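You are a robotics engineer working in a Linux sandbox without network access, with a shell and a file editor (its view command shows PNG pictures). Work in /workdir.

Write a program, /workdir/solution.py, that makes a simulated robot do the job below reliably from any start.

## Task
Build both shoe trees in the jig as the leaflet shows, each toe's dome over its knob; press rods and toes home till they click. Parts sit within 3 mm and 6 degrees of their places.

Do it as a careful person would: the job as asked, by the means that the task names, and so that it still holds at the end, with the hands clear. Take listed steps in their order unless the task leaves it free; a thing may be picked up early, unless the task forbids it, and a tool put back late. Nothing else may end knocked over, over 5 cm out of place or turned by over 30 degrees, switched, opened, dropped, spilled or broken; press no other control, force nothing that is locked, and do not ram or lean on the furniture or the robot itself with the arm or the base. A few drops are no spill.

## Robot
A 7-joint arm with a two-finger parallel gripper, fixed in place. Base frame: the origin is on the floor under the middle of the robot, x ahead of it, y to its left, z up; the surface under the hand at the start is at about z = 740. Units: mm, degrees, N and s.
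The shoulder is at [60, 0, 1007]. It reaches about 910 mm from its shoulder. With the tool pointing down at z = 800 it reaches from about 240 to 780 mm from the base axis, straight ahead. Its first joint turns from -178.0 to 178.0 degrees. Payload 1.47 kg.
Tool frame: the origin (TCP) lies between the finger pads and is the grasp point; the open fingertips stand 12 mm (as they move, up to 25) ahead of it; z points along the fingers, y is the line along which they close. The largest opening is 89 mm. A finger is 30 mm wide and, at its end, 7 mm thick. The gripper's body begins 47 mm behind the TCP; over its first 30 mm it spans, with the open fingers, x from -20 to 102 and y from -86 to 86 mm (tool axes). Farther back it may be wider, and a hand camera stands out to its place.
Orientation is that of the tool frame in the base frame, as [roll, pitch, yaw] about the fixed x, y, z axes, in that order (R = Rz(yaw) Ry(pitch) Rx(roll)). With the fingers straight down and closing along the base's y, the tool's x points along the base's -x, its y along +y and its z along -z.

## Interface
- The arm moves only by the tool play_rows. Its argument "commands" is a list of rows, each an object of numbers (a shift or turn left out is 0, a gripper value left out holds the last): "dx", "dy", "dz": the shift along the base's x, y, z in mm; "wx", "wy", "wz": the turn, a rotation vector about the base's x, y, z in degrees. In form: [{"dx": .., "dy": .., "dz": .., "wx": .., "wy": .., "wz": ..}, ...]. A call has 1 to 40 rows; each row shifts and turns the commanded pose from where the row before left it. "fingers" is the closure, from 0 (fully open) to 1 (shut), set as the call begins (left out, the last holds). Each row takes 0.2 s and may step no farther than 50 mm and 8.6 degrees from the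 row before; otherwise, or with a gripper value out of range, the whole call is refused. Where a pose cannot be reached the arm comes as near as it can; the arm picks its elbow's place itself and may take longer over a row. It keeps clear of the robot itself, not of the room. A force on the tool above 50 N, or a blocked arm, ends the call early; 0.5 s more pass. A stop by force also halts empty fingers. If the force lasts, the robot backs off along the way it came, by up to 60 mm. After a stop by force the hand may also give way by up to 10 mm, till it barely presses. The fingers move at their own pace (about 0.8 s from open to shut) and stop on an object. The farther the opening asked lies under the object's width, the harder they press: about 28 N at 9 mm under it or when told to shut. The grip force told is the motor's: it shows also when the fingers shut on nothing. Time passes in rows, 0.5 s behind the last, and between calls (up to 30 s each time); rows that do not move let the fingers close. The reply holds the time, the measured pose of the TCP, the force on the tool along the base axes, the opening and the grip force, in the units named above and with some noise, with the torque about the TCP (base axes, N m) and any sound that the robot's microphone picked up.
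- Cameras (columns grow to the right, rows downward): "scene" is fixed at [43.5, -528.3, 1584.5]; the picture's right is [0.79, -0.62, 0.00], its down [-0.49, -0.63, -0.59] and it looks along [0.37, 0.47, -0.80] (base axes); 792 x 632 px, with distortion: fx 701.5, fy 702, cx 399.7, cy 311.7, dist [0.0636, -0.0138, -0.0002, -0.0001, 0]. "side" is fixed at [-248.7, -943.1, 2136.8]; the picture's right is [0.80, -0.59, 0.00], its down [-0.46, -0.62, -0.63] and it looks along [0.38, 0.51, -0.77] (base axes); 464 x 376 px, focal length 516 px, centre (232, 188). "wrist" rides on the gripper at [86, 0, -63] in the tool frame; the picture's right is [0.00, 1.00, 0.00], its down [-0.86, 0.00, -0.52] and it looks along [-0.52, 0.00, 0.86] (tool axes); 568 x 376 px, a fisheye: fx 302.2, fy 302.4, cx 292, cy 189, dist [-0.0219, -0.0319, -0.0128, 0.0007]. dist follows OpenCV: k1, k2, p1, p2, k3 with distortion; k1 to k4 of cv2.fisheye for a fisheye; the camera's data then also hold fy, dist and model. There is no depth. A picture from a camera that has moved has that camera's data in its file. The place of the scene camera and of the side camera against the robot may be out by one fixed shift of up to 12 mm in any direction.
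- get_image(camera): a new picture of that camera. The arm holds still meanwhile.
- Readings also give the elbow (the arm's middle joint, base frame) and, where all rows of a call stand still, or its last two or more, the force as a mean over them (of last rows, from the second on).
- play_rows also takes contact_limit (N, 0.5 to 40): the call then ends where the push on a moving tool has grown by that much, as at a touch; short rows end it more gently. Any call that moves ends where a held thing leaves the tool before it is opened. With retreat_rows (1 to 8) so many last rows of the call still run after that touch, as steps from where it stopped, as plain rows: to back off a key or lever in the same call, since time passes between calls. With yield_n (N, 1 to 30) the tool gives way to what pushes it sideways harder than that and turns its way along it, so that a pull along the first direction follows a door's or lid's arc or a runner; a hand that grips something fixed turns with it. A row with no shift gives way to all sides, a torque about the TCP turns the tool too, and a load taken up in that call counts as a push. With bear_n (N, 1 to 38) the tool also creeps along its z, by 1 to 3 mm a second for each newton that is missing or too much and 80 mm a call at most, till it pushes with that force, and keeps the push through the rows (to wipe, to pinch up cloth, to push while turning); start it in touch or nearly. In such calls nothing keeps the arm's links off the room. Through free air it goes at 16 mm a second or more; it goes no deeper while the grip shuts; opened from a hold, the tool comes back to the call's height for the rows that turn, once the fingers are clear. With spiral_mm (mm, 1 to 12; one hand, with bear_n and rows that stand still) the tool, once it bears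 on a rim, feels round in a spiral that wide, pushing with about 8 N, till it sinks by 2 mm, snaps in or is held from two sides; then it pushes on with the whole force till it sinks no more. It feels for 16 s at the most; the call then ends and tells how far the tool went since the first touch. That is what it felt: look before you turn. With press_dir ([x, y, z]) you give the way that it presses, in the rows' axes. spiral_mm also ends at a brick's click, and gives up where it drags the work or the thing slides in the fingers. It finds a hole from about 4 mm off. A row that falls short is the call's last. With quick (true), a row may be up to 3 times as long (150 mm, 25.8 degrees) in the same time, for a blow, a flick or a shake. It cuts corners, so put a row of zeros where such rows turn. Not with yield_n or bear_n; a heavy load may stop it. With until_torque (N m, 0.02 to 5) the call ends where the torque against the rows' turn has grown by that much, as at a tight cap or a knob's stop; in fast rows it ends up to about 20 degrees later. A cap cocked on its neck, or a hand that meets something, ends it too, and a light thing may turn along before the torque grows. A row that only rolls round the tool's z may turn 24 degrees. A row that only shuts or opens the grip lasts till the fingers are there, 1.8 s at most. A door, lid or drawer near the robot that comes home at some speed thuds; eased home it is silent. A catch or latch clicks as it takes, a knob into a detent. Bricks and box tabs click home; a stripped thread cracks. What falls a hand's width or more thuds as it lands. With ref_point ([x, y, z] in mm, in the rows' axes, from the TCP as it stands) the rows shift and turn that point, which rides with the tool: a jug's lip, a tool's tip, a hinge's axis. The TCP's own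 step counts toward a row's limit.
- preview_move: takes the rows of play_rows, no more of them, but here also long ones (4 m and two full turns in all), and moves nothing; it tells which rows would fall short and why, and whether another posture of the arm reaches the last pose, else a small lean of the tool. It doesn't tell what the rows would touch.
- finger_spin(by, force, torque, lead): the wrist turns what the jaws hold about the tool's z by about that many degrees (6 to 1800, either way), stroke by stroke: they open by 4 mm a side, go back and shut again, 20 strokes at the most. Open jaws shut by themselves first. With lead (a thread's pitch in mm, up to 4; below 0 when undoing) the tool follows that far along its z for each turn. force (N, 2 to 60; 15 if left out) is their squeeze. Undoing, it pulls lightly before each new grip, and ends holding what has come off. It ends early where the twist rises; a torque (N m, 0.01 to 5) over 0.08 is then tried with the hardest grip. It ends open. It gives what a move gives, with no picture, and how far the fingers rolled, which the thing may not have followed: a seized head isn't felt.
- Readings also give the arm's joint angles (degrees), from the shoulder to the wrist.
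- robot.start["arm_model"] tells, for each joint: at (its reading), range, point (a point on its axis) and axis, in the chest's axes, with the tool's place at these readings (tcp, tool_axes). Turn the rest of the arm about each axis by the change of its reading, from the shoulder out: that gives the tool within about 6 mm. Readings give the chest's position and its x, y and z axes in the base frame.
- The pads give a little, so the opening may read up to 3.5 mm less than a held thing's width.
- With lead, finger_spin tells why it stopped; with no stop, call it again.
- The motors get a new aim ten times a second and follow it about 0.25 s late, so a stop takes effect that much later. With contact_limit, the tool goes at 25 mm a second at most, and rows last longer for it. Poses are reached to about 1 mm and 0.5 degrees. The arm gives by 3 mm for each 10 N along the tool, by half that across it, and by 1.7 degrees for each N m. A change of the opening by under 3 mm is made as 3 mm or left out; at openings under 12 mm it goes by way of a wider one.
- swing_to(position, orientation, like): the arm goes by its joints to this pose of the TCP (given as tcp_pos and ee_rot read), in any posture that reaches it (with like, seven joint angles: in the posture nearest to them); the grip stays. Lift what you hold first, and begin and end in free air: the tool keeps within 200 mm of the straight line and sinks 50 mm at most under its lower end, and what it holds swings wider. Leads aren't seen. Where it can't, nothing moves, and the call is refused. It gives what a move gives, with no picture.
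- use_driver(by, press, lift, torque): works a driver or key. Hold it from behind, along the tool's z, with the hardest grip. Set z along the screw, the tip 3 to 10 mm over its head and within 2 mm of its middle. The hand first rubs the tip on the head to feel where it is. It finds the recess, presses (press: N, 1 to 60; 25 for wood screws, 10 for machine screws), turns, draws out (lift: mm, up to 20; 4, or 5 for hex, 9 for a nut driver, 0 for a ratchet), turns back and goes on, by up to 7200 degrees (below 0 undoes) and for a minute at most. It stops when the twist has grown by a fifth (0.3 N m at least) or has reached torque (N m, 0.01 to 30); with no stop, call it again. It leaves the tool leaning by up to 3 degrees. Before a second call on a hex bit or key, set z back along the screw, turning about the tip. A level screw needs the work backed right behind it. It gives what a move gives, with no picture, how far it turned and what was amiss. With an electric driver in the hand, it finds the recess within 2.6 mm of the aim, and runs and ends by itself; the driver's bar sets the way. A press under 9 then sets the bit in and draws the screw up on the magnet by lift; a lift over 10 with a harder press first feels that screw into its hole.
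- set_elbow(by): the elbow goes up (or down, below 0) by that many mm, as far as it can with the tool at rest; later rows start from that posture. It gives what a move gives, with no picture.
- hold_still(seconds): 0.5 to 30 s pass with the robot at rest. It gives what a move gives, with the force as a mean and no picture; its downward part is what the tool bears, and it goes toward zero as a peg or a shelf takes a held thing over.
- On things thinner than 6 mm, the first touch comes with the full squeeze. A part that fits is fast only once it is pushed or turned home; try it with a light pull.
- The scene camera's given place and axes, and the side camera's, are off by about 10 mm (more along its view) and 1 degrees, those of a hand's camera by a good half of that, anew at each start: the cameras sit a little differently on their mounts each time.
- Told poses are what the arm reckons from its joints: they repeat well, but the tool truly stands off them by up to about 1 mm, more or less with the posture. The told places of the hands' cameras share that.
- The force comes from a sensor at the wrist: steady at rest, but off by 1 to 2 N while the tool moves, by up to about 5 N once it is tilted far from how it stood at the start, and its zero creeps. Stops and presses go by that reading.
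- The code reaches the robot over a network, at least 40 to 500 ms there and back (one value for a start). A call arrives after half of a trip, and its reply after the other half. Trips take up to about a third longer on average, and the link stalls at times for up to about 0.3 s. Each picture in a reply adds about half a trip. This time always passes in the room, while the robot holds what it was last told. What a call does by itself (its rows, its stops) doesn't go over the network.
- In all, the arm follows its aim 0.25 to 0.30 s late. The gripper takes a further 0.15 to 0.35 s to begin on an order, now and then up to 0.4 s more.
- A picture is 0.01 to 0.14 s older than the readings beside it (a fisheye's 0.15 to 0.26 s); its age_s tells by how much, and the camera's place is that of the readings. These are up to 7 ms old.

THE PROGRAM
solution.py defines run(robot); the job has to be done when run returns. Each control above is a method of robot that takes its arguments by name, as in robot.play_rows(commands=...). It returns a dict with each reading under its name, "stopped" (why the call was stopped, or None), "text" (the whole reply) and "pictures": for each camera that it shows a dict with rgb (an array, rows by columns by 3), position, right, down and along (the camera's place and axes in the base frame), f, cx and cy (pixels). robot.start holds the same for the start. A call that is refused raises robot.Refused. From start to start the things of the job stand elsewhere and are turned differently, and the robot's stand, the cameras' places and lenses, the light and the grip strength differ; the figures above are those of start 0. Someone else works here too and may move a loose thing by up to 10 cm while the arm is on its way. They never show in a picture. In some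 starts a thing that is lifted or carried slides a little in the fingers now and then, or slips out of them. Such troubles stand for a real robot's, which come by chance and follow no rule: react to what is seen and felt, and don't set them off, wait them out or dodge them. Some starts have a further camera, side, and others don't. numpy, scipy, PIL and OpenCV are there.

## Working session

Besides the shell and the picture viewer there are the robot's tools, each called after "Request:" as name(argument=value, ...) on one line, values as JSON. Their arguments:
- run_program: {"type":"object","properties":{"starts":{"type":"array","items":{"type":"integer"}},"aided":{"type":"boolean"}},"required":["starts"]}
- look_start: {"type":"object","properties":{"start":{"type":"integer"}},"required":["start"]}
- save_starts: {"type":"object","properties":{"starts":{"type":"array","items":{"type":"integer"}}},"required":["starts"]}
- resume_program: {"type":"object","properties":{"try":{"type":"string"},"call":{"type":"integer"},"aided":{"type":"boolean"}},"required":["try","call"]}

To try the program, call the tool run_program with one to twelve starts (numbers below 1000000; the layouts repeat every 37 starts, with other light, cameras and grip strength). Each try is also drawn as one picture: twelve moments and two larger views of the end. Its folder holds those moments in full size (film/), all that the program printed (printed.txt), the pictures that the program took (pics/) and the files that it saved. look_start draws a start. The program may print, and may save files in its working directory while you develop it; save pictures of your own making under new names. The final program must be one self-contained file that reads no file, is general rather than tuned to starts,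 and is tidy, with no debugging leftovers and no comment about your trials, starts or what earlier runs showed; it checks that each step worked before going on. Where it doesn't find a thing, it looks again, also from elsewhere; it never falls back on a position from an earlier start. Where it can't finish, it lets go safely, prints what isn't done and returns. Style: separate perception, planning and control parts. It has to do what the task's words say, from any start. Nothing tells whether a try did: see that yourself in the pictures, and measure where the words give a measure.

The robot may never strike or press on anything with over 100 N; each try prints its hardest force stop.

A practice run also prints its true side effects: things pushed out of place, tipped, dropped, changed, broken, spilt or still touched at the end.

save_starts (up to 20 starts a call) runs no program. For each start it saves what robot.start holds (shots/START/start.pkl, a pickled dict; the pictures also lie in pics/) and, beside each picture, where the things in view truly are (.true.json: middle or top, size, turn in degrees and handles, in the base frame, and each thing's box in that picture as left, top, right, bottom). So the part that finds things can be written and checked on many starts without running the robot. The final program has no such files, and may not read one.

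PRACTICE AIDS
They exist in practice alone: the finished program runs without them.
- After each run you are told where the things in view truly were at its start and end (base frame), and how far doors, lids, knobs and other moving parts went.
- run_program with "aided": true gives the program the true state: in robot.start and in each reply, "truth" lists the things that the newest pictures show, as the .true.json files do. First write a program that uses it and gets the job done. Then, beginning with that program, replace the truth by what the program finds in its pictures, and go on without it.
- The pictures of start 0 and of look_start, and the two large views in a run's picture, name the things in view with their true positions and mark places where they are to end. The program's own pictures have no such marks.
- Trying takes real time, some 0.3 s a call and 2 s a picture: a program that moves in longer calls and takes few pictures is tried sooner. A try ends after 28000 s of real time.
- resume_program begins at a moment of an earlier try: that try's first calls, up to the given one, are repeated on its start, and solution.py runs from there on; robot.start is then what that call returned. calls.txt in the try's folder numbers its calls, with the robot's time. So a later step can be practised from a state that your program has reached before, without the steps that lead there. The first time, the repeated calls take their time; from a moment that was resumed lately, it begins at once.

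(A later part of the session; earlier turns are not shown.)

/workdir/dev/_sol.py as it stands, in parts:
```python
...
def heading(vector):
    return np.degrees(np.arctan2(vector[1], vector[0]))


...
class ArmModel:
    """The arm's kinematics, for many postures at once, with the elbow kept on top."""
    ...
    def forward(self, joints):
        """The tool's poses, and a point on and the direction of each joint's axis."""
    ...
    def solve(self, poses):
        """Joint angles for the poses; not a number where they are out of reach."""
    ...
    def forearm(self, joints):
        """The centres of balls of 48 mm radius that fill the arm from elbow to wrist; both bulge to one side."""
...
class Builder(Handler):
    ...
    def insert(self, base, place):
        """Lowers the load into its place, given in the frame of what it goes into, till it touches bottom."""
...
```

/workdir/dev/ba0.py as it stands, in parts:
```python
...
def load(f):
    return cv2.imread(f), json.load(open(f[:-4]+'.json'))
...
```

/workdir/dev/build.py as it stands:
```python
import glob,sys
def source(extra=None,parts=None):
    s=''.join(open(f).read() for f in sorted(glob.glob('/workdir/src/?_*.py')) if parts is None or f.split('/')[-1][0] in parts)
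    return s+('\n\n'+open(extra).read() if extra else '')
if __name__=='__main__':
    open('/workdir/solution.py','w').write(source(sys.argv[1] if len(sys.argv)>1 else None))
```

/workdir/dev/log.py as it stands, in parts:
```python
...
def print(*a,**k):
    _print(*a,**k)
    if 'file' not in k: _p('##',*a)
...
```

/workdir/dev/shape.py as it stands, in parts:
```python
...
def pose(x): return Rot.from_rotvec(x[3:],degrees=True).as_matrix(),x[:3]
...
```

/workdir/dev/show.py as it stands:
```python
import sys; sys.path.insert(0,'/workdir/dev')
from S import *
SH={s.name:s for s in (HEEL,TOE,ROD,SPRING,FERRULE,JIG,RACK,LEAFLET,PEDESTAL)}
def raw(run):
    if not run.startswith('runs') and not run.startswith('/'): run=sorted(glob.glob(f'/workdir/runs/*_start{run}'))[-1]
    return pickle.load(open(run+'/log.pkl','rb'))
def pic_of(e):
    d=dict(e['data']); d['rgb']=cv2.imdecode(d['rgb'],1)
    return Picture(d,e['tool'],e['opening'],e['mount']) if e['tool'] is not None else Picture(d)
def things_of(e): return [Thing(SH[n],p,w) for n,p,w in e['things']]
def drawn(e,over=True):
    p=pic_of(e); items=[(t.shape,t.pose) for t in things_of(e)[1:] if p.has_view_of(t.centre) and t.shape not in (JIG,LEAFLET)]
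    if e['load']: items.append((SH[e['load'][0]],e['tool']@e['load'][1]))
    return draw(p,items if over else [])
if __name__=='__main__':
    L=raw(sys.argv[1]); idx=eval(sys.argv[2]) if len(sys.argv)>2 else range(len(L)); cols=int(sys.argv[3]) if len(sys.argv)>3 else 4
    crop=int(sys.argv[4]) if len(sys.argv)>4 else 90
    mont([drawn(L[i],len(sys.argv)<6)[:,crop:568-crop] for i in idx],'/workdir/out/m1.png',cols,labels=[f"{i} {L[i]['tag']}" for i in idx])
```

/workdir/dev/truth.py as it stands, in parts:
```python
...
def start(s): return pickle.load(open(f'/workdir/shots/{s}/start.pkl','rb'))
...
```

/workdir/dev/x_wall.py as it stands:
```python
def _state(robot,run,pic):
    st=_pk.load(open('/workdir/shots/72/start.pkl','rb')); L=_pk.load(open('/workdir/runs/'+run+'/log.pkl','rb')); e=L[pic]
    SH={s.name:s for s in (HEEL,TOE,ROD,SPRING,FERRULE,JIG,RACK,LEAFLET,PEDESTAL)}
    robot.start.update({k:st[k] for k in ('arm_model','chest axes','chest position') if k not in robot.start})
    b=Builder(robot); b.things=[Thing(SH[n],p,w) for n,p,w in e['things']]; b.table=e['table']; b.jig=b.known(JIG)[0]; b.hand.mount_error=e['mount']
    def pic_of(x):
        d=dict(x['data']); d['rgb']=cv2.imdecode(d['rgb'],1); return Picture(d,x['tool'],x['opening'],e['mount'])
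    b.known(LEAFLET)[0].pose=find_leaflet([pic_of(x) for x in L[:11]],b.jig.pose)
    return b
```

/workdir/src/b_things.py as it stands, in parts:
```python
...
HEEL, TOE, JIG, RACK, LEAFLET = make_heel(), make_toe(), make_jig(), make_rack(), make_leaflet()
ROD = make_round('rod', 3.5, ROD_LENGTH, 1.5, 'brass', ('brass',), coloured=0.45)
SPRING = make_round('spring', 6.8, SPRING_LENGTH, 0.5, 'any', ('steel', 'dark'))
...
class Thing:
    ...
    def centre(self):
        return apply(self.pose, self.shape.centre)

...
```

```bash
cd /workdir && cat runs/044_start249/printed.txt | cut -c1-160 | head -24; python3 dev/build.py dev/log.py; cat dev/S.py; cat > /tmp/t1.py <<'EOF'
import sys; sys.path.insert(0,'/workdir/dev')
from show import *
np.set_printoptions(suppress=True,precision=1,linewidth=200)
st=pickle.load(open('/workdir/shots/72/start.pkl','rb')); arm=ArmModel(st)
rec,poses,way=pickle.load(open('/workdir/runs/044_start249/rec.pkl','rb'))
def jac(j):
    reached,points,axes=arm.forward(j)
    return np.concatenate([np.cross(axes,reached[:,None,:3,3]-points)/300,axes],2)
J=jac(way); n=np.linalg.svd(J)[0][:,:,6]
dq=np.diff(way,axis=0); w=np.r_[0,np.cumsum(-n[1:,2]*(n[1:]*dq).sum(1))]
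print(way[0]); print(w[11::12]); print(np.array([r[1][2] for r in rec]))
EOF
python3 /tmp/t1.py
```

```text
start [ 35.1  19.5  33.1 130.4 -73.8  41.4 -46.2] [157.1, 103.1, 1269.1]
goal [  26.3   58.9    0.    70.7   66.5   88.1 -131.6] 121
0 [ 33.7  15.   34.7 131.2 -68.2  41.3 -51.2] [141.0, 90.1, 1278.9] [ 66.9  12.2   0.  132.1 -60.3  34.5 -55.5]
 elbow [ 33.7  15.1  34.7 131.2 -68.3  41.3 -51.2] [141.0, 90.1, 1278.9] [-0.1  0.1 -0.3  0.   0.   0. ] 1.0 t: 837.3
tcp_pos: [314.0, 423.1, 826.1]
ee_rot: [172.8, 33.0, 171.1]
ft_force: [0.9, 0.5, -1.6]
torque: [-0.07, 0.08, -0.04]
gripper_width: 76.4
finger_force: 27.7
joint angles: [33.7, 15.1, 34.7, 131.2, -68.3, 41.3, -51.2]
elbow: [141.0, 90.1, 1278.9]
out of reach, approached as far as the arm can:
12 [ 32.8  13.9  36.2 127.6 -58.   46.  -58. ] [137.2, 87.0, 1280.9] [ 67.4  11.2   0.  128.5 -49.8  40.1 -63. ]
 elbow [ 32.8  13.9  36.2 127.6 -58.   46.  -57.9] [137.2, 87.0, 1280.9] [ 0.1 -0.1  0.1  0.   0.   0. ] 1.0 t: 839.7
tcp_pos: [320.3, 425.2, 849.4]
ee_rot: [175.2, 31.1, 167.9]
ft_force: [0.9, 0.2, -1.1]
torque: [-0.02, 0.13, -0.01]
gripper_width: 76.4
finger_force: 27.4
joint angles: [32.8, 13.9, 36.2, 127.6, -58.0, 46.0, -57.9]
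elbow: [137.2, 87.0, 1280.9]
out of reach, approached as far as the arm can:
import sys,glob,json,pickle,time; sys.path.insert(0,'/workdir/dev')
import build
open('/workdir/dev/_sol.py','w').write(build.source())
from _sol import *
import _sol
from mont import mont
from truth import truth,start
np.set_printoptions(suppress=True,precision=2,linewidth=200)
def draw(pic,items,k=1,gain=1.0):
    im=cv2.resize(np.clip(pic.rgb[...,::-1]*gain,0,255).astype(np.uint8),None,fx=k,fy=k,interpolation=cv2.INTER_CUBIC)
    cs=cv2.findContours(cv2.resize(1-pic.clear,None,fx=k,fy=k,interpolation=0),cv2.RETR_LIST,cv2.CHAIN_APPROX_NONE)[0]; cv2.drawContours(im,cs,-1,(90,0,90),1)
    for shape,pose in items:
        P=model_edges(shape,apply(inverse(pose),pic.eye))[0]
        for u in pic.project(apply(pose,P)): cv2.circle(im,tuple((((u+.5)*k-.5)*16).astype(int)),10,(0,255,0),-1,cv2.LINE_AA,4)
    return im
def tool_of(r): return frame(Rotation.from_euler('xyz',r['ee_rot'],degrees=True).as_matrix(),r['tcp_pos'])
[ 66.4  16.3   0.  131.4 -65.1  32.7 -50.3]
[ 1.   2.3  4.2  5.8  8.4 12.9 18.2 23.9 26.5 26.5]
[33.1 34.7 34.7 36.2 36.2 35.6 22.3 22.6 22.6 24.1  9.3 13.6 19.2 26.  11.9 12.9 12.9 12.9]
```

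```bash
cd /workdir && cat > /tmp/t2.py <<'EOF'
import sys; sys.path.insert(0,'/workdir/dev')
from show import *
np.set_printoptions(suppress=True,precision=1,linewidth=200)
st=pickle.load(open('/workdir/shots/72/start.pkl','rb')); arm=ArmModel(st)
def jac(j):
    reached,points,axes=arm.forward(j)
    return np.concatenate([np.cross(axes,reached[:,None,:3,3]-points)/300,axes],2)
T=np.array([e['tool'] for r in ('249','256','257','258','259') for e in raw(r) if e['tool'] is not None])
Q=arm.solve(T); Q=Q[~np.isnan(Q[:,0])]
for amount in (15,25,-15,-25):
    q=Q.copy()
    for k in range(100):
        n=np.linalg.svd(jac(q))[0][:,:,6]; q+=n/n[:,2:3]*amount/100
    a,b,m=arm.forward(Q)[0],arm.forward(q)[0],arm.forward((Q+q)/2)[0]
    d=(m-(a+b)/2)[:,:3,3]; D=np.linalg.norm(d,axis=1)
    el=np.linalg.norm(arm.forearm(Q)-arm.forearm(q),axis=2)
    print(amount,'dev',np.percentile(D,[50,90,99,100]),'dz',np.percentile(d[:,2],[0,50,100]),'balls p90',np.percentile(el,90,axis=0))
EOF
python3 /tmp/t2.py; awk '$1>=0' runs/042_start262/trace.txt | grep -n "##" | cut -c1-150
```

```text
31:79 ## Trouble with a heel: it slipped in the fingers.
79:224 ## Trouble with a heel: it slipped in the fingers.
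153:439 ## Trouble with a rod: it slipped in the fingers.
293:918 ## Trouble with a rod: it is not where it was.
335:1071 ## Trouble with a rod: it was not between the fingers.
349:1116 ## Trouble with a rod: it was not between the fingers.
363:1162 ## Trouble with a rod: it was not between the fingers.
377:1206 ## Trouble with a rod: it was not between the fingers.
391:1251 ## Trouble with a rod: it was not between the fingers.
433:1362 ## Trouble with a spring: it is not where it was.
461:1400 ## Trouble with a spring: it is not where it was.
519:1520 ## Trouble with a spring: it is not where it was.
607:1630 ## Trouble with a spring: it is not where it was.
779:2079 ## Both shoe trees are built.Traceback (most recent call last):
  File "/tmp/t2.py", line 8, in <module>
    T=np.array([e['tool'] for r in ('249','256','257','258','259') for e in raw(r) if e['tool'] is not None])
                                                                            ~~~^^^
  File "/workdir/dev/show.py", line 6, in raw
    return pickle.load(open(run+'/log.pkl','rb'))
                       ~~~~^^^^^^^^^^^^^^^^^^^^^
FileNotFoundError: [Errno 2] No such file or directory: '/workdir/runs/044_start249/log.pkl'
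```

```bash
cd /workdir && sed -i "s/'249',/'224',/" /tmp/t2.py && python3 /tmp/t2.py; sed -n '150,200p;285,352p' runs/042_start262/trace.txt | cut -c1-170
```

```text
15 dev [1.  3.1 3.8 6. ] dz [-4.9 -0.9  2.3] balls p90 [ 9.  13.2 17.4 21.7 26.2 30.9 35.6  9.9 11.9 15.1 18.3 21.3 36.8 34.9 31.9  0.1]
25 dev [ 3.1  8.7 10.8 19.3] dz [-15.4  -2.5   7.2] balls p90 [15.  22.1 29.3 36.6 43.8 52.1 60.  16.5 19.8 25.1 30.5 35.8 62.4 59.4 54.3  0.3]
-15 dev [1.1 3.1 3.9 6.4] dz [-5.  -0.9  2.3] balls p90 [ 9.  13.2 17.4 21.8 26.3 31.  35.8  9.9 12.  15.6 18.8 21.7 37.1 34.8 32.2  0.1]
-25 dev [ 3.1  8.8 11.8 21.4] dz [-14.6  -2.6   7.2] balls p90 [15.2 22.2 29.5 37.  44.5 52.5 60.8 16.7 20.1 26.1 31.7 36.8 62.9 59.3 54.7  0.3]
435   #60 inspect<take rod [-0.1  0.2 -0.1  0.3 -0.  -0.  -0.5] 0.95 72
439    travel<insert [536.5 272.9 992.8] F [ 0.3 -0.3 -0.4] w 0.0 stopped in row 17: the held thing left the tool; the commanded pose is now the measured one thud 
439   !travel it slipped in the fingers [467.7 310.5 945.3] [-0.  0. -1.]
439 ## Trouble with a rod: it slipped in the fingers.
462   #66 confirm<search rack [-0.2 -0.6  0.  -0.   0.  -0.3 -0.2] 0.77 231
462   #66 confirm<search rack [-0.2 -0.7  0.  -0.   0.  -0.3 -0.2] 0.77 231
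462   #66 confirm<search toe [-0.   0.1 -0.4  0.3 -0.1 -0.1  0.3] 0.86 245
462   #66 confirm<search ferrule [-0.1  0.1 -0.  -0.  -0.  -0.  -0.3] 1.0 16
462   #66 confirm<search ferrule [ 0.4  0.2 -0.   0.   0.  -0.  -0.3] 1.0 15
462   #66 confirm<search ferrule [ 0.2  0.2 -0.  -0.  -0.  -0.  -0.4] 0.85 33
462   #66 confirm<search ferrule [ 0.2  0.2 -0.  -0.  -0.  -0.  -0.4] 0.85 33
462   #66 confirm<search ferrule [ 1.   0.2 -0.  -0.   0.  -0.  -0.3] 1.0 15
462   #66 confirm<is_seen rod [0. 0. 0. 0. 0. 0. 0.] 0.0 0
462   #66 confirm<is_seen rod [0. 0. 0. 0. 0. 0. 0.] 0.0 0
462    explain rod [495.7 222.8 743.5] [ 0.  1. -0.] 0.82
478   #69 confirm<is_seen rod [0. 0. 0. 0. 0. 0. 0.] 0.0 0
478   #69 confirm<is_seen rod [0. 0. 0. 0. 0. 0. 0.] 0.0 0
478    explain rod [495.6 223.2 743.5] [ 0.  1. -0.] 0.77
478 approach rod [643.5 171.1 799.5] cost 0.5 final True w 7 z [-0. -0. -1.]
485   #70 confirm<approach rack [ 0.1  0.5 -0.1 -0.  -0.   0.2 -0.1] 0.97 166
485   #70 confirm<approach rod [ 0.2 -1.  -0.   0.  -0.1  0.  -0.3] 0.97 68
492   #71 confirm<take rod [-0.2  0.7 -0.  -0.  -0.   0.1 -0.4] 0.99 98
495    set_opening<grip [644.  170.4 851.6] F [ 0.  -0.2 -0.3] w 6.6   
497    truth-est(tool) [-0.5 -0.3 -0.5] tilt 0 0.1
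497   #72 inspect<take rod [-0.  -0.1 -0.   0.1 -0.  -0.  -0.5] 0.93 73
497   #72 inspect<take rod [-0.  -0.1 -0.   0.1 -0.  -0.  -0.5] 0.93 73
506    truth-est(tool) [-0.6  0.3 -0.2] tilt 0 0.4
506   #73 inspect<insert rod [-0.1 -0.4 -0.1  0.3 -0.1 -0.  -1. ] 0.82 72
506   #73 inspect<insert rod [-0.1 -0.5 -0.1  0.2 -0.1 -0.  -1. ] 0.82 72
506   #73 confirm<insert heel [-0.6 -0.3 -0.   0.   0.  -1.  -0.2] 0.92 76
516    feel<insert [467.6 310.8 908.4] F [-0.4 -0.3  0.4] w 6.6 stopped in row 12: TOUCH  
516  inserted [ 0.1 -0.6 -0.4] w 6.6 tilt 0.2
517    press<build_in [467.1 310.9 908.3] F [ 0.  -0.3  2.8] w 6.6   
518    press<build_in [467.6 311.  908.2] F [-1.3 -0.6  6.5] w 6.6   
519    press<build_in [467.7 311.  907.1] F [-1.6 -0.1  6.9] w 6.6  snap 
524   #74 confirm<is_seen rod [ 0.1  0.1 -0.1  0.5 -0.5 -0.  -0.3] 0.92 68
524 approach rod [664.9 137.9 799.4] cost 0.0 final True w 7 z [-0. -0. -1.]
536   #75 confirm<approach rack [-0.2  0.1 -0.1 -0.  -0.   0.1 -0. ] 0.95 162
536   #75 confirm<approach rod [ 0.2 -0.7 -0.   0.  -0.1  0.  -0.3] 0.97 69
543   #76 confirm<take rod [-0.   0.1 -0.  -0.  -0.1  0.1 -0.3] 0.99 99
545    set_opening<grip [664.4 137.1 851.9] F [ 0.1 -0.1 -0.1] w 6.6   
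547    truth-est(tool) [0.1 0.5 0.4] tilt 0 0.1
547   #77 inspect<take rod [-0.1  0.6 -0.  -0.  -0.1 -0.  -0.4] 0.96 73
547   #77 inspect<take rod [-0.1  0.6 -0.  -0.  -0.  -0.  -0.4] 0.96 73
555    truth-est(tool) [ 0.4 -0.2  0.1] tilt 0 0.2
555   #78 inspect<insert rod [-0.1  0.1 -0.1 -0.2  0.  -0.  -0.8] 0.94 72
555   #78 inspect<insert rod [-0.1  0.1 -0.1 -0.1  0.  -0.  -0.7] 0.94 72
555   #78 confirm<insert heel [ 0.5  0.4  0.   0.   0.  -2.7  0.5] 0.82 88
566    feel<insert [381.6 398.5 908.4] F [ 0.3 -0.5  0.4] w 6.6 stopped in row 11: TOUCH  
566  inserted [ 0.3 -0.7  0.3] w 6.6 tilt 0.1
566    press<build_in [381.7 398.5 908.2] F [-0.2 -1.3  3.4] w 6.6   
912   #114 confirm<search ferrule [-0.2 -0.3 -0.   0.   0.  -0.  -0.4] 1.0 15
912   #114 confirm<search ferrule [-0.4 -0.3 -0.  -0.  -0.  -0.  -0.3] 0.85 34
912   #114 confirm<search ferrule [ 1.  -0.5 -0.  -0.   0.  -0.  -0.3] 1.0 15
912    explain rack [647.1 200.7 754. ] [ 0. -0.  1.] 0.78
912 approach rod [618.7 213.7 799.5] cost 0.4 final True w 7 z [ 0.  0. -1.]
918   #115 confirm<approach rack [-2.4  0.2  0.1 -0.   0.   0.1 -0.6] 0.72 181
918   #115 confirm<approach rack [-2.5  0.1  0.1 -0.   0.   0.1 -0.5] 0.71 181
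918   #115 confirm<approach rod [-0.4  1.4  0.  -0.  -0.  -0.   0.1] 0.04 68
918 ## Trouble with a rod: it is not where it was.
929   #117 confirm<search toe [ 0.5  0.2 -0.2  0.  -0.8  0.9  0.2] 0.8 149
929   #117 confirm<search toe [-0.6 -0.1 -0.3  0.6 -3.6  0.4  0.1] 0.77 148
929   #117 confirm<search ferrule [-0.2 -0.2 -0.   0.  -0.  -0.  -0.3] 1.0 36
929   #117 confirm<search ferrule [ 0.2 -0.   0.   0.  -0.   0.  -0.4] 1.0 24
929   #117 confirm<search ferrule [ 0.2 -0.  -0.  -0.  -0.  -0.  -0.3] 0.96 31
929   #117 confirm<search rack [ 1.9 -0.4  0.3 -0.   0.  -0.2 -0.5] 0.94 315
929    explain rod [495.1 223.4 743.5] [-0.  1. -0.] 0.83
929    explain rod [ 993.  -114.5  743.5] [ 0.  1. -0.] 0.34
945    explain rod [495.  223.7 743.5] [-0.  1. -0.] 0.74
945 drag rod [495.  223.7 743.5]
958   #122 confirm<drag rod [-0.1 -0.1 -0.  -0.   0.   0.  -0.3] 0.8 162
958   #122 confirm<drag rod [-0.1 -0.1 -0.  -0.   0.   0.  -0.3] 0.8 162
963    set_opening<drag [500.  220.7 870.7] F [ 0.5 -0.1  0.3] w 0.0   
969    feel<drag [466.1 217.1 772.5] F [0.1 0.4 0.3] w 0.0 stopped in row 21: TOUCH  
987   #124 confirm<search toe [ 0.3  3.  -0.1 -0.5  0.3 -0.8  0.3] 0.76 74
987   #124 confirm<search toe [3.8 2.4 0.  0.4 2.8 2.8 0.2] 0.74 71
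987   #124 confirm<search toe [-0.8 -0.2 -0.1  0.1  0.9 -0.7  0.2] 0.96 238
987   #124 confirm<search ferrule [ 0.1  0.2 -0.  -0.   0.   0.  -0.4] 1.0 33
987   #124 confirm<search ferrule [-0.3  0.2  0.  -0.   0.  -0.  -0.2] 0.97 37
987   #124 confirm<search ferrule [-0.3 -0.3 -0.  -0.   0.   0.  -0.3] 0.99 23
987   #124 confirm<search rack [ 0.3  0.7 -0.  -0.  -0.   0.1 -0.1] 0.96 245
987    explain rod [497.2 220.9 743.5] [-0.  1. -0.] 0.81
997    explain rod [497.2 221.  743.5] [ 0.  1. -0.] 0.7
997 drag rod [497.2 221.  743.5]
1007   #129 confirm<drag rod [-0.1  0.   0.1  0.  -0.  -0.2 -0.2] 0.8 169
1007   #129 confirm<drag rod [-0.1  0.   0.1  0.  -0.  -0.2 -0.2] 0.8 169
1011    set_opening<drag [496.8 214.7 870.9] F [ 0.2 -0.1  0.2] w 0.0   
1020    feel<drag [474.7 208.6 769.9] F [0.6 0.3 1.2] w 0.0 stopped in row 21: TOUCH  
1039   #131 confirm<search toe [ 1.   1.5 -0.  -0.4  0.3  0.3  0.3] 0.72 70
1039   #131 confirm<search toe [ 2.7 -3.5 -0.1  0.2  2.4  3.5  0.2] 0.73 71
1039   #131 confirm<search toe [ 0.1 -0.  -0.1 -0.   0.1  0.1  0.2] 0.96 235
1039   #131 confirm<search ferrule [ 0.2  0.  -0.   0.   0.  -0.  -0.4] 1.0 33
1039   #131 confirm<search ferrule [ 0.1 -0.1  0.  -0.   0.   0.  -0.2] 1.0 37
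1039   #131 confirm<search ferrule [ 0.3 -0.  -0.  -0.   0.   0.  -0.4] 0.99 24
1039   #131 confirm<search rack [-0.2 -0.1  0.1  0.   0.   0.  -0.2] 0.95 246
1039    explain rod [502.1 215.9 743.5] [ 0.  1. -0.] 0.82
1054    explain rod [502.2 215.9 743.5] [ 0.  1. -0.] 0.74
1054 approach rod [502.2 215.9 743.5] cost 7.6 final True w 7 z [-0. -0. -1.]
1061   #135 confirm<approach rod [ 0.2 -0.1 -0.  -0.   0.   0.  -0.2] 0.97 101
1066    feel<take [493.7 207.6 773.3] F [ 0.3 -0.3  0.7] w 19.9 stopped in row 14: TOUCH  
1067   #136 confirm<take rod [-0.1  0.  -0.  -0.   0.  -0.2 -0.6] 0.88 136
1071 ## Trouble with a rod: it was not between the fingers.
1086   #138 confirm<search toe [-0.1 -0.2 -0.2 -1.   0.9  2.2  0.1] 0.8 82
1086   #138 confirm<search toe [-0.1 -0.7 -0.1 -0.5  2.6  1.1  0.1] 0.8 83
1086   #138 confirm<search toe [-0.3 -0.2 -0.2  0.1  0.1  0.   0.2] 0.98 236
1086   #138 confirm<search ferrule [ 0.  -0.1 -0.  -0.   0.   0.  -0.4] 1.0 34
1086   #138 confirm<search ferrule [ 0.   0.1 -0.  -0.   0.   0.  -0.2] 1.0 37
1086   #138 confirm<search ferrule [-0.4  0.1  0.  -0.   0.   0.  -0.4] 1.0 29
1086   #138 confirm<search rack [ 0.5  0.2 -0.1 -0.  -0.  -0.1 -0.4] 0.92 227
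1086    explain rod [502.1 215.8 743.5] [-0.  1. -0.] 0.83
1098    explain rod [502.2 215.8 743.5] [-0.  1. -0.] 0.76
1098 approach rod [502.2 215.8 743.5] cost 10.6 final True w 7 z [-0. -0. -1.]
1106   #142 confirm<approach rod [-0.  -0.1 -0.  -0.   0.  -0.1 -0.2] 0.97 101
1111    feel<take [493.5 207.8 773.4] F [ 0.1 -0.4  1. ] w 20.3 stopped in row 15: TOUCH  
1113   #143 confirm<take rod [ 0.  -0.1 -0.  -0.1  0.1 -0.2 -0.6] 0.9 136
1116 ## Trouble with a rod: it was not between the fingers.
1130   #145 confirm<search toe [-0.2  1.  -0.2 -1.2  0.9  2.7  0.1] 0.75 83
1130   #145 confirm<search toe [-0.2 -0.1 -0.1 -0.4  2.5  0.1  0.1] 0.74 82
1130   #145 confirm<search toe [ 0.1 -0.   0.1 -0.1  0.  -0.3  0.1] 0.97 243
```

```bash
cd /workdir && python3 dev/audit.py 262 | cut -c1-170 | head -12
```

```text
262 insert looks 16 put_downs 8
   #14 t=84 heel true [332. 333. 771.] tilt 103 vs built in d=149 stands<recover<build_i
   #35 t=236 heel true [182. 592. 770.] tilt 88 vs built in d=416 views<views_of<find_mi
   #61 t=444 rod true [495. 223. 744.] tilt 90 vs built in d=130 stands<recover<build_i
   #113 t=907 spring true [608. 253. 790.] tilt 0 vs racked d=62 views<views_of<find_mi
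   #113 t=907 spring true [619. 214. 790.] tilt 0 vs racked d=51 views<views_of<find_mi
   #113 t=907 spring true [629. 176. 790.] tilt 0 vs racked d=40 views<views_of<find_mi
   #113 t=907 spring true [640. 137. 790.] tilt 0 vs racked d=29 views<views_of<find_mi
   #130 t=1034 rod true [502. 216. 743.] tilt 90 vs built in d=136 views<views_of<find_mi
   79 ## Trouble with a heel: it slipped in the fingers.
   224 ## Trouble with a heel: it slipped in the fingers.
   439 ## Trouble with a rod: it slipped in the fingers.
```

```bash
cd /workdir && sed -n '200,284p' runs/042_start262/trace.txt | grep -v "confirm<search\|press<\|truth-est\|inspect<" | cut -c1-150; echo ....;  sed -n '392,470p' runs/042_start262/trace.txt | grep -v "confirm<search [tf]\|press<\|truth-est\|inspect<" | cut -c1-150; python3 dev/show.py 262 "[122,129,135,136,113,115]" 3
```

```text
574   #79 confirm<is_seen rod [-0.2  0.3 -1.2  0.  -0.3 -0.  -0.3] 0.97 66
574 drag rod [495.6 223.2 743.5]
584   #81 confirm<drag rod [-0.2 -0.3 -0.2  0.  -0.  -0.  -0.2] 0.75 164
584   #81 confirm<drag rod [-0.2 -0.3 -0.2  0.  -0.  -0.  -0.2] 0.75 164
592    set_opening<drag [495.  217.5 870.7] F [0.1 0.1 0.1] w 0.0   
601    feel<drag [523.6 240.3 771. ] F [ 0.5 -0.1  0. ] w 0.0 stopped in row 28: TOUCH  
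604    feel<drag [526.7 241.4 770.6] F [ 0.  -0.4  0.6] w 0.0 stopped in row 3: TOUCH  
615    explain rod [495.2 223.3 743.5] [-0.  1. -0.] 0.81
631    explain rod [494.9 223.7 743.5] [-0.  1. -0.] 0.74
631 drag rod [494.9 223.7 743.5]
644   #88 confirm<drag rod [-0.2 -0.1  0.   0.  -0.   0.1 -0.3] 0.79 161
644   #88 confirm<drag rod [-0.2 -0.1  0.   0.  -0.   0.1 -0.3] 0.81 162
650    set_opening<drag [500.  220.5 870.9] F [ 0.6  0.1 -0.2] w 0.0   
665    feel<drag [469.5 189.6 771. ] F [ 0.4 -0.3  0.1] w 0.0 stopped in row 28: TOUCH  
668    feel<drag [470.8 190.2 770.9] F [ 0.4 -0.1  0.3] w 0.0 stopped in row 3: TOUCH  
681    explain rod [495.1 223.7 743.5] [-0.  1. -0.] 0.8
681    explain rod [592.5 130.1 768. ] [0. 1. 0.] 0.42
696    explain rod [494.9 223.7 743.5] [-0.  1. -0.] 0.75
696 drag rod [494.9 223.7 743.5]
707   #95 confirm<drag rod [-0.1 -0.1 -0.   0.  -0.  -0.1 -0.3] 0.79 162
707   #95 confirm<drag rod [-0.1 -0.1 -0.   0.  -0.  -0.1 -0.3] 0.79 162
713    set_opening<drag [500.  220.6 871.3] F [ 0.4  0.1 -0.5] w 0.0   
728    feel<drag [469.3 189.7 771.2] F [ 0.5  0.  -0.3] w 0.0 stopped in row 28: TOUCH  
732    feel<drag [472.1 190.9 771.1] F [ 0.6 -0.3 -0.1] w 0.0 stopped in row 3: TOUCH  
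745    explain rod [495.4 223.4 743.5] [-0.  1. -0.] 0.78
761    explain rod [494.9 223.7 743.5] [-0.  1. -0.] 0.75
761 drag rod [494.9 223.7 743.5]
774   #102 confirm<drag rod [-0.1  0.1 -0.1 -0.   0.   0.1 -0.3] 0.79 163
774   #102 confirm<drag rod [-0.1  0.  -0.1 -0.   0.   0.1 -0.3] 0.79 163
781    set_opening<drag [499.2 220.8 871.1] F [0.6 0.2 0. ] w 0.0   
796    feel<drag [487.  207.4 771.1] F [ 0.3 -0.4  0. ] w 0.0 stopped in row 28: TOUCH  
799    feel<drag [490.8 208.7 771.1] F [-0.9 -0.9  1.6] w 0.0 stopped in row 4: TOUCH  
802   !travel there is no clear way [538.4 259.1 944.4] [ 0.2  0.1 -1. ]
802   !travel there is no clear way [524.3 267.7 944.4] [ 0.   0.3 -1. ]
802   !travel there is no clear way [538.  242.5 944.4] [ 0.2 -0.1 -1. ]
802   !travel there is no clear way [509.8 259.8 944.4] [-0.2  0.1 -1. ]
802   !travel there is no clear way [523.4 234.6 944.4] [-0.  -0.3 -1. ]
833    explain rod [494.4 223.5 743.5] [-0.  1.  0.] 0.86
833    explain rod [574.7 162.3 771.4] [-0.  1. -0.] 0.38
833    explain rod [591.5 136.5 771.3] [-0.  1. -0.] 0.48
853    explain rod [494.9 223.6 743.5] [ 0.  1. -0.] 0.76
853 drag rod [494.9 223.6 743.5]
866   #112 confirm<drag rod [ 0.1 -0.  -0.   0.  -0.   0.2 -0.4] 0.79 163
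866   #112 confirm<drag rod [ 0.2 -0.  -0.1  0.  -0.   0.2 -0.4] 0.8 163
874    set_opening<drag [499.9 220.7 870.9] F [ 0.3  0.  -0.3] w 0.0   
888    feel<drag [506.8 224.6 777.5] F [0.3 0.1 0.5] w 0.0 stopped in row 23: TOUCH  
....
1264   #166 confirm<search rack [-0.3 -0.  -0.1  0.   0.   0.2 -0.1] 0.86 212
1264    explain rod [502.1 216.  743.5] [ 0.  1. -0.] 0.8
1278    explain rod [502.3 215.9 743.5] [ 0.  1. -0.] 0.75
1278 approach rod [502.3 215.9 743.5] cost 15.0 final False w 7 z [ 0.4  0.3 -0.9]
1286   #170 confirm<approach rod [ 0.2 -0.1 -0.  -0.   0.  -0.3 -0.3] 0.96 95
1293   #171 confirm<take rod [ 0.7  0.7 -0.  -0.1  0.1  0.1 -0.3] 0.97 134
1296    set_opening<grip [484.7 200.  769.9] F [0.2 0.1 0.6] w 6.6   
1298 put_down [535.2 175.  743.5] [ 0.  1. -0.] z [-0.   0.5 -0.9]
1308    feel<put_down [535.3 150.9 769.7] F [0.1 0.5 1.2] w 6.6 stopped in row 11: TOUCH  
1311 approach rod [535.1 175.  743.5] cost 4.3 final True w 7 z [ 0.  0. -1.]
1317   #174 confirm<approach rod [ 0.1 -0.4 -0.1 -0.   0.  -0.3 -0.2] 0.99 101
1324   #175 confirm<take rod [-0.3  0.   0.  -0.  -0.   0.1 -0.7] 0.96 141
1326    set_opening<grip [534.9 162.5 765.5] F [ 0.8 -0.2  0.5] w 6.6   
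1344    feel<insert [347.7 433.7 868.1] F [ 2.8 -2.1  2.1] w 6.6 stopped in row 10: TOUCH  
1344  inserted [-0.1  0.6  0. ] w 6.6 tilt 179.8
1352   #178 confirm<is_seen rod [-1.3 -1.1 -0.8  0.1 -0.2  0.  -0.3] 0.82 74
1352 approach spring [685.9 149.7 790.6] cost 1.8 final True w 13.6 z [ 0. -0. -1.]
1362   #179 confirm<approach rack [-0.1 -0.4 -0.1  0.   0.  -0.2 -0.5] 0.71 178
1362   #179 confirm<approach rack [-0.1 -0.4 -0.1  0.   0.  -0.2 -0.4] 0.7 178
1362   #179 confirm<approach spring [-2.1 -1.2  0.  -0.   0.   0.  -0.2] 0.14 55
1362 ## Trouble with a spring: it is not where it was.
1375   #181 confirm<search rack [-0.3  0.1  0.   0.   0.   0.2 -0.3] 0.85 304
1375    explain spring [683.5 256.2 746.8] [-0.  1.  0.] 0.32
1375    explain spring [366.7 207.8 746.8] [-0.  1.  0.] 0.44
1375    explain spring [1047.8  252.5  746.8] [-0.  1. -0.] 0.78
1375    explain spring [362.5 223.1 746.8] [ 0.  1. -0.] 0.47
1375    explain spring [1099.4   35.3  746.8] [ 0.  1. -0.] 0.61
1375    explain spring [611.7 252.3 790.5] [ 0. -0.  1.] 0.46
1375    explain spring [640.2 137.  782.8] [ 0. -0.  1.] 0.59
1375    explain spring [510.6 315.  762.9] [-0.  1.  0.] 0.46
1375    explain spring [401.  446.4 762.9] [ 0.  1. -0.] 0.35
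1388    explain spring [606.8 253.8 779.9] [-0.  0.  1.] 0.32
1388    explain spring [371.9 215.2 746.8] [ 0.  1. -0.] 0.45
1388    explain spring [585.3 464.6 746.8] [0. 1. 0.] 0.43
1388    explain spring [365.8 209.9 746.8] [0. 1. 0.] 0.52
1388    explain spring [701.1 535.3 746.8] [-0.  1. -0.] 0.58
1388    explain spring [629.2 176.  790.4] [-0.  0.  1.] 0.61
1388    explain spring [620.3 212.9 790.4] [0. 0. 1.] 0.62
1388    explain spring [640.2 136.9 790.4] [-0.  0.  1.] 0.81
1388    explain spring [608.1 252.2 790.4] [-0. -0.  1.] 0.65
1388    explain spring [608.3 251.9 790.4] [-0.  0.  1.] 0.48
1388 approach spring [664.6 226.6 790.5] cost 1.8 final True w 13.6 z [ 0. -0. -1.]
1400   #185 confirm<approach rack [-0.8 -1.9 -0.2 -0.  -0.  -0.2 -1. ] 0.79 162
1400   #185 confirm<approach rack [-0.8 -1.9 -0.2 -0.  -0.  -0.2 -1. ] 0.8 162
1400   #185 confirm<approach spring [-1.  -0.1  0.  -0.   0.   0.  -0.1] 0.13 55
1400 ## Trouble with a spring: it is not where it was.
1412   #187 confirm<search rack [ 1.1  1.5 -0.  -0.   0.   0.1 -0.3] 0.94 300
1412   #187 confirm<search spring [ 1.   1.4 -0.1 -0.   0.   0.  -0.4] 0.78 72
1412   #187 confirm<search spring [ 0.9  1.3 -0.1 -0.   0.   0.  -0.4] 0.78 72
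1412    explain spring [706.9 536.3 746.8] [-0.  1.  0.] 0.37
```

View /workdir/out/m1.png

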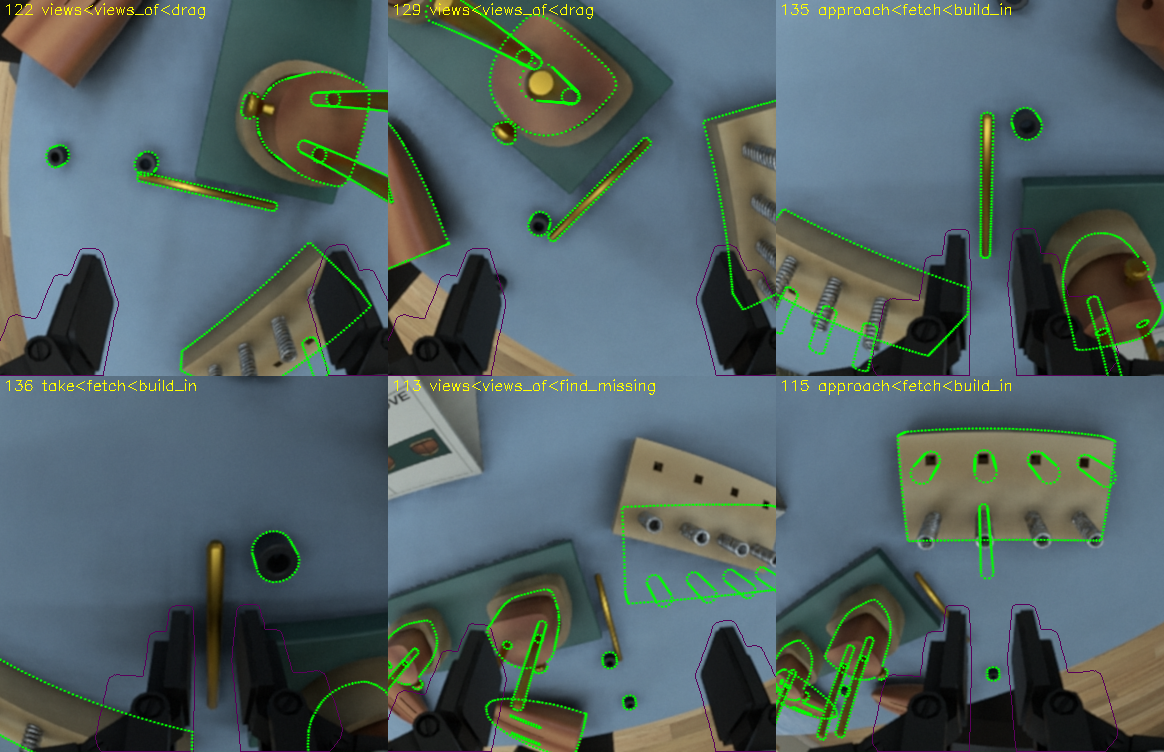

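```bash
cd /workdir && grep -n "def find_rack" -A32 src/c_see.py; grep -n "def racked" -A10 src/*.py; grep -n "RACK\b\|PLATE_HEIGHT\|^JIG" src/b_things.py; cat > /tmp/t3.py <<'EOF'
import sys; sys.path.insert(0,'/workdir/dev')
from show import *
np.set_printoptions(suppress=True,precision=1,linewidth=200)
st=pickle.load(open('/workdir/shots/72/start.pkl','rb')); arm=ArmModel(st)
L=raw('262'); last=None
for i,e in enumerate(L):
    tr=e['truth']; T=(tr['things'] if isinstance(tr,dict) else tr) or []
    for t in T:
        if t['name']=='rod holder':
            v=(tuple(t['centre']),t.get('turn') or t.get('yaw'))
            if v!=last: print(i,round(e['t']),{k:t[k] for k in t if k not in('box','name')}); last=v
e=L[112]; K=things_of(e); rod=[t for t in K if t.shape is ROD and t.where=='loose'][0]
print([(t.shape.name,t.centre.round()) for t in K if t.shape in (RACK,JIG)])
EOF
python3 /tmp/t3.py; awk '$2>=860 && $2<=910' runs/042_start262/calls.txt
```

```text
510:def find_rack(pictures, known, table):
511-    """The rack, turned so that its rods are in the right row; or None."""
512-    for rack in find_things(pictures, [RACK], known, table):
513-        rack.pose = max((rack.pose, rack.pose @ turn(Z, 180)),
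514-                        key=lambda pose: sum(presence(pictures, rod) for rod in racked(ROD, pose)))
515-        return rack
516-    return None
src/c_see.py:504:def racked(shape, rack):
src/c_see.py-505-    """The rods or springs as they would stand in the rack."""
src/c_see.py-506-    y, z = (-RACK_ROW, 5 + ROD_LENGTH / 2) if shape is ROD else (RACK_ROW, RACK_HEIGHT + SPRING_LENGTH / 2)
src/c_see.py-507-    return [Thing(shape, rack @ shift(x, y, z), 'racked') for x in RACK_PLACES]
src/c_see.py-508-
src/c_see.py-509-
src/c_see.py-510-def find_rack(pictures, known, table):
src/c_see.py-511-    """The rack, turned so that its rods are in the right row; or None."""
src/c_see.py-512-    for rack in find_things(pictures, [RACK], known, table):
src/c_see.py-513-        rack.pose = max((rack.pose, rack.pose @ turn(Z, 180)),
src/c_see.py-514-                        key=lambda pose: sum(presence(pictures, rod) for rod in racked(ROD, pose)))
15:PLATE_HEIGHT, RIM_HEIGHT = 15.0, 49.2
145:    plate = np.vstack([rectangle(129.6, 54.6, z) for z in (0, PLATE_HEIGHT)])
146:    sockets = [np.vstack([d_section(37, -31, 36.1, z, 0.36) for z in (PLATE_HEIGHT, RIM_HEIGHT)]) + x * X
167:HEEL, TOE, JIG, RACK, LEAFLET = make_heel(), make_toe(), make_jig(), make_rack(), make_leaflet()
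[('jig', array([424., 354., 749.])), ('rack', array([612., 176., 754.]))]
387 862.5 s play_rows
388 862.7 s get_image
389 865.7 s play_rows
390 865.9 s get_image
391 873.9 s play_rows
392 882.4 s play_rows
393 887.8 s play_rows
394 889.7 s play_rows
395 897.0 s play_rows
396 898.9 s play_rows
397 900.1 s swing_to
398 905.1 s play_rows
399 907.4 s play_rows
400 907.6 s get_image
401 909.1 s swing_to
```

```bash
cd /workdir && sed -n 140,206p src/b_things.py; cat > /tmp/t3.py <<'EOF'
import sys; sys.path.insert(0,'/workdir/dev')
from show import *
np.set_printoptions(suppress=True,precision=1,linewidth=200)
L=raw('262'); last=None
for i in (112,113):
    e=L[i]; tr=e['truth']; T=(tr['things'] if isinstance(tr,dict) else tr) or []
    print(i,[(t['name'],t['centre']) for t in T if 'spring' in t['name'] or 'rod' in t['name']][:9])
e=L[112]; K=things_of(e)
print([(t.shape.name,t.centre.round(),round(heading(t.pose[:3,0]))) for t in K if t.shape in (RACK,JIG,SPRING)])
EOF
python3 /tmp/t3.py
```

```text
                 {'upright': np.eye(4), 'lying': turn(X, 90)}, steady, round=True, **looks)


def make_jig():
    """Origin on the table under its middle, +y towards the sockets' round sides."""
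    plate = np.vstack([rectangle(129.6, 54.6, z) for z in (0, PLATE_HEIGHT)])
    sockets = [np.vstack([d_section(37, -31, 36.1, z, 0.36) for z in (PLATE_HEIGHT, RIM_HEIGHT)]) + x * X
               for x in (-SOCKET_X, SOCKET_X)]
    return Shape('jig', [(plate, 'green')] + [(socket, 'beige') for socket in sockets],
                 [(solid.min(0), solid.max(0)) for solid in (plate, *sockets)])


def make_rack():
    """Origin on the table under its middle, the springs' row towards +y."""
    block = np.vstack([rectangle(85, 45, z) for z in (0, RACK_HEIGHT)])
    pegs = [((x - 3, RACK_ROW - 3, RACK_HEIGHT), (x + 3, RACK_ROW + 3, RACK_HEIGHT + PEG_HEIGHT)) for x in RACK_PLACES]
    return Shape('rack', [(block, 'beige')], [((-85, -45, 0), (85, 45, RACK_HEIGHT)), *pegs], [], ('beige',),
                 {'upright': np.eye(4)})


def make_leaflet():
    """Origin in the middle of its lower edge, z up along its face, +y out of its face."""
    half = LEAFLET_WIDTH / 2
    board = np.vstack([rectangle(half, 0.5, z) for z in (0, LEAFLET_HEIGHT)])
    return Shape('leaflet', [(board, 'paper')], [((-half - 5, -200, 0), (half + 5, 1, LEAFLET_HEIGHT + 10))])


HEEL, TOE, JIG, RACK, LEAFLET = make_heel(), make_toe(), make_jig(), make_rack(), make_leaflet()
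ROD = make_round('rod', 3.5, ROD_LENGTH, 1.5, 'brass', ('brass',), coloured=0.45)
SPRING = make_round('spring', 6.8, SPRING_LENGTH, 0.5, 'any', ('steel', 'dark'))
FERRULE = make_round('ferrule', 8.0, FERRULE_LENGTH, 0.6, 'dark', ('dark', 'steel'), toppled=0.8)
PEDESTAL = Shape('pedestal', [(rectangle(1, 1, 0), 'any')], [((-150, -90, -600), (85, 90, 60))])


@dataclass(eq=False)
class Thing:
    shape: Shape
    pose: np.ndarray
    where: str = 'loose'       # or 'racked', 'built in', 'fixed'
    level: float = TABLE_Z     # what a loose thing rests on: the table, the jig's plate or the rack

    @property
    def centre(self):
        return apply(self.pose, self.shape.centre)

    @property
    def solids(self):
        return [apply(self.pose, points) for points, _ in self.shape.solids]

    @property
    def screens(self):
        """The solids in whose outlines no other thing is sought; parts that roll end up at the leaflet's foot."""
        if self.shape is LEAFLET:
            return [apply(self.pose, np.maximum(LEAFLET.points, (-np.inf, -np.inf, LEAFLET_MARGIN)))]
        return self.solids

    def top_over(self, point):
        """The point of the thing's upper side that lies over a point."""
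        faces = ConvexHull(self.solids[0]).equations
        faces = faces[faces[:, 2] > 0.01]
        return np.r_[point[:2], (-(faces[:, :2] @ point[:2] + faces[:, 3]) / faces[:, 2]).min()]

    @property
    def boxes(self):
        """Each box as the pose of its middle and its half sizes."""
        return [(self.pose @ shift(*np.add(low, high) / 2), np.subtract(high, low) / 2)
                for low, high in self.shape.boxes]
112 [('coil spring', [560.0, 214.0, 790.0]), ('spring ferrule', [282.0, 348.0, 746.0]), ('coil spring', [582.0, 180.0, 790.0]), ('spring ferrule', [451.0, 198.0, 746.0]), ('coil spring', [603.0, 146.0, 790.0]), ('spring ferrule', [405.0, 142.0, 746.0]), ('coil spring', [624.0, 112.0, 790.0]), ('spring ferrule', [741.0, 376.0, 746.0]), ('brass rod', [495.0, 224.0, 743.0])]
113 [('coil spring', [608.0, 253.0, 790.0]), ('spring ferrule', [282.0, 348.0, 746.0]), ('coil spring', [619.0, 214.0, 790.0]), ('spring ferrule', [451.0, 198.0, 746.0]), ('coil spring', [629.0, 176.0, 790.0]), ('spring ferrule', [405.0, 142.0, 746.0]), ('coil spring', [640.0, 137.0, 790.0]), ('spring ferrule', [741.0, 376.0, 746.0]), ('brass rod', [495.0, 224.0, 743.0])]
[('jig', array([424., 354., 749.]), 135), ('rack', array([612., 176., 754.]), 122), ('spring', array([624., 112., 790.]), 122), ('spring', array([581., 180., 790.]), 122), ('spring', array([560., 214., 790.]), 122), ('spring', array([603., 146., 790.]), 122)]
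```

```bash
cd /workdir && cat > /tmp/x1.py <<'EOF'
def run(robot):
    print(robot.start['joint angles'],robot.start['elbow'],robot.start['tcp_pos'],robot.start['ee_rot'],robot.start['ft_force'])
EOF
cat dev/log.py dev/x_wall.py /tmp/x1.py > /tmp/extra.py; python3 dev/build.py /tmp/extra.py
```

```text
(no output)
```

Request:
resume_program(try="042_start262", call=395, aided=true)

```text
start 262: the program ran to its end; ended at 897 s after 0 calls; force stops 0; side effects: none; picture: runs/045_start262/film.png
truly, at the start (base frame, mm): heel block middle [129.0, 588.0, 775.0], turned -106.0 degrees; coil spring middle [560.0, 214.0, 790.0], turned 122.0 degrees; spring ferrule middle [282.0, 348.0, 746.0], turned 128.0 degrees; coil spring middle [582.0, 180.0, 790.0], turned 122.0 degrees; spring ferrule middle [451.0, 198.0, 746.0], turned -9.0 degrees; heel block middle [51.0, 510.0, 775.0], turned -1.0 degrees; coil spring middle [603.0, 146.0, 790.0], turned 122.0 degrees; spring ferrule middle [405.0, 142.0, 746.0], turned -68.0 degrees; coil spring middle [624.0, 112.0, 790.0], turned 122.0 degrees; spring ferrule middle [741.0, 376.0, 746.0], turned 157.0 degrees; brass rod middle [601.0, 239.0, 799.0], turned 122.0 degrees; brass rod middle [622.0, 205.0, 799.0], turned 122.0 degrees; toe block middle [329.0, 244.0, 755.0], turned -170.0 degrees; brass rod middle [644.0, 172.0, 799.0], turned 122.0 degrees; brass rod middle [665.0, 138.0, 799.0], turned 122.0 degrees; toe block middle [229.0, 425.0, 755.0], turned -43.0 degrees
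truly, at the end (base frame, mm): heel block middle [365.0, 400.0, 791.0], turned -44.0 degrees; coil spring middle [608.0, 253.0, 790.0], turned 103.0 degrees; spring ferrule middle [282.0, 348.0, 746.0], turned 128.0 degrees; coil spring middle [619.0, 214.0, 790.0], turned 105.0 degrees; spring ferrule middle [451.0, 198.0, 746.0], turned -9.0 degrees; heel block middle [471.0, 294.0, 791.0], turned -46.0 degrees; coil spring middle [629.0, 176.0, 790.0], turned 105.0 degrees; spring ferrule middle [405.0, 142.0, 746.0], turned -68.0 degrees; coil spring middle [640.0, 137.0, 790.0], turned 106.0 degrees; spring ferrule middle [741.0, 376.0, 746.0], turned 157.0 degrees; brass rod middle [495.0, 224.0, 743.0], turned -47.0 degrees; brass rod middle [487.0, 291.0, 855.0], turned -60.0 degrees; toe block middle [324.0, 238.0, 755.0], turned -160.0 degrees; brass rod middle [468.0, 311.0, 855.0], turned 0.0 degrees; brass rod middle [381.0, 397.0, 855.0], turned -18.0 degrees; toe block middle [229.0, 425.0, 755.0], turned -43.0 degrees
[42.1, 42.4, -15.1, 90.6, 13.6, 48.6, 128.5] [244.0, 148.0, 1189.0] [593.1, 307.7, 773.5] [-179.9, 0.2, -106.7] [0.3, -0.3, -0.4]
```

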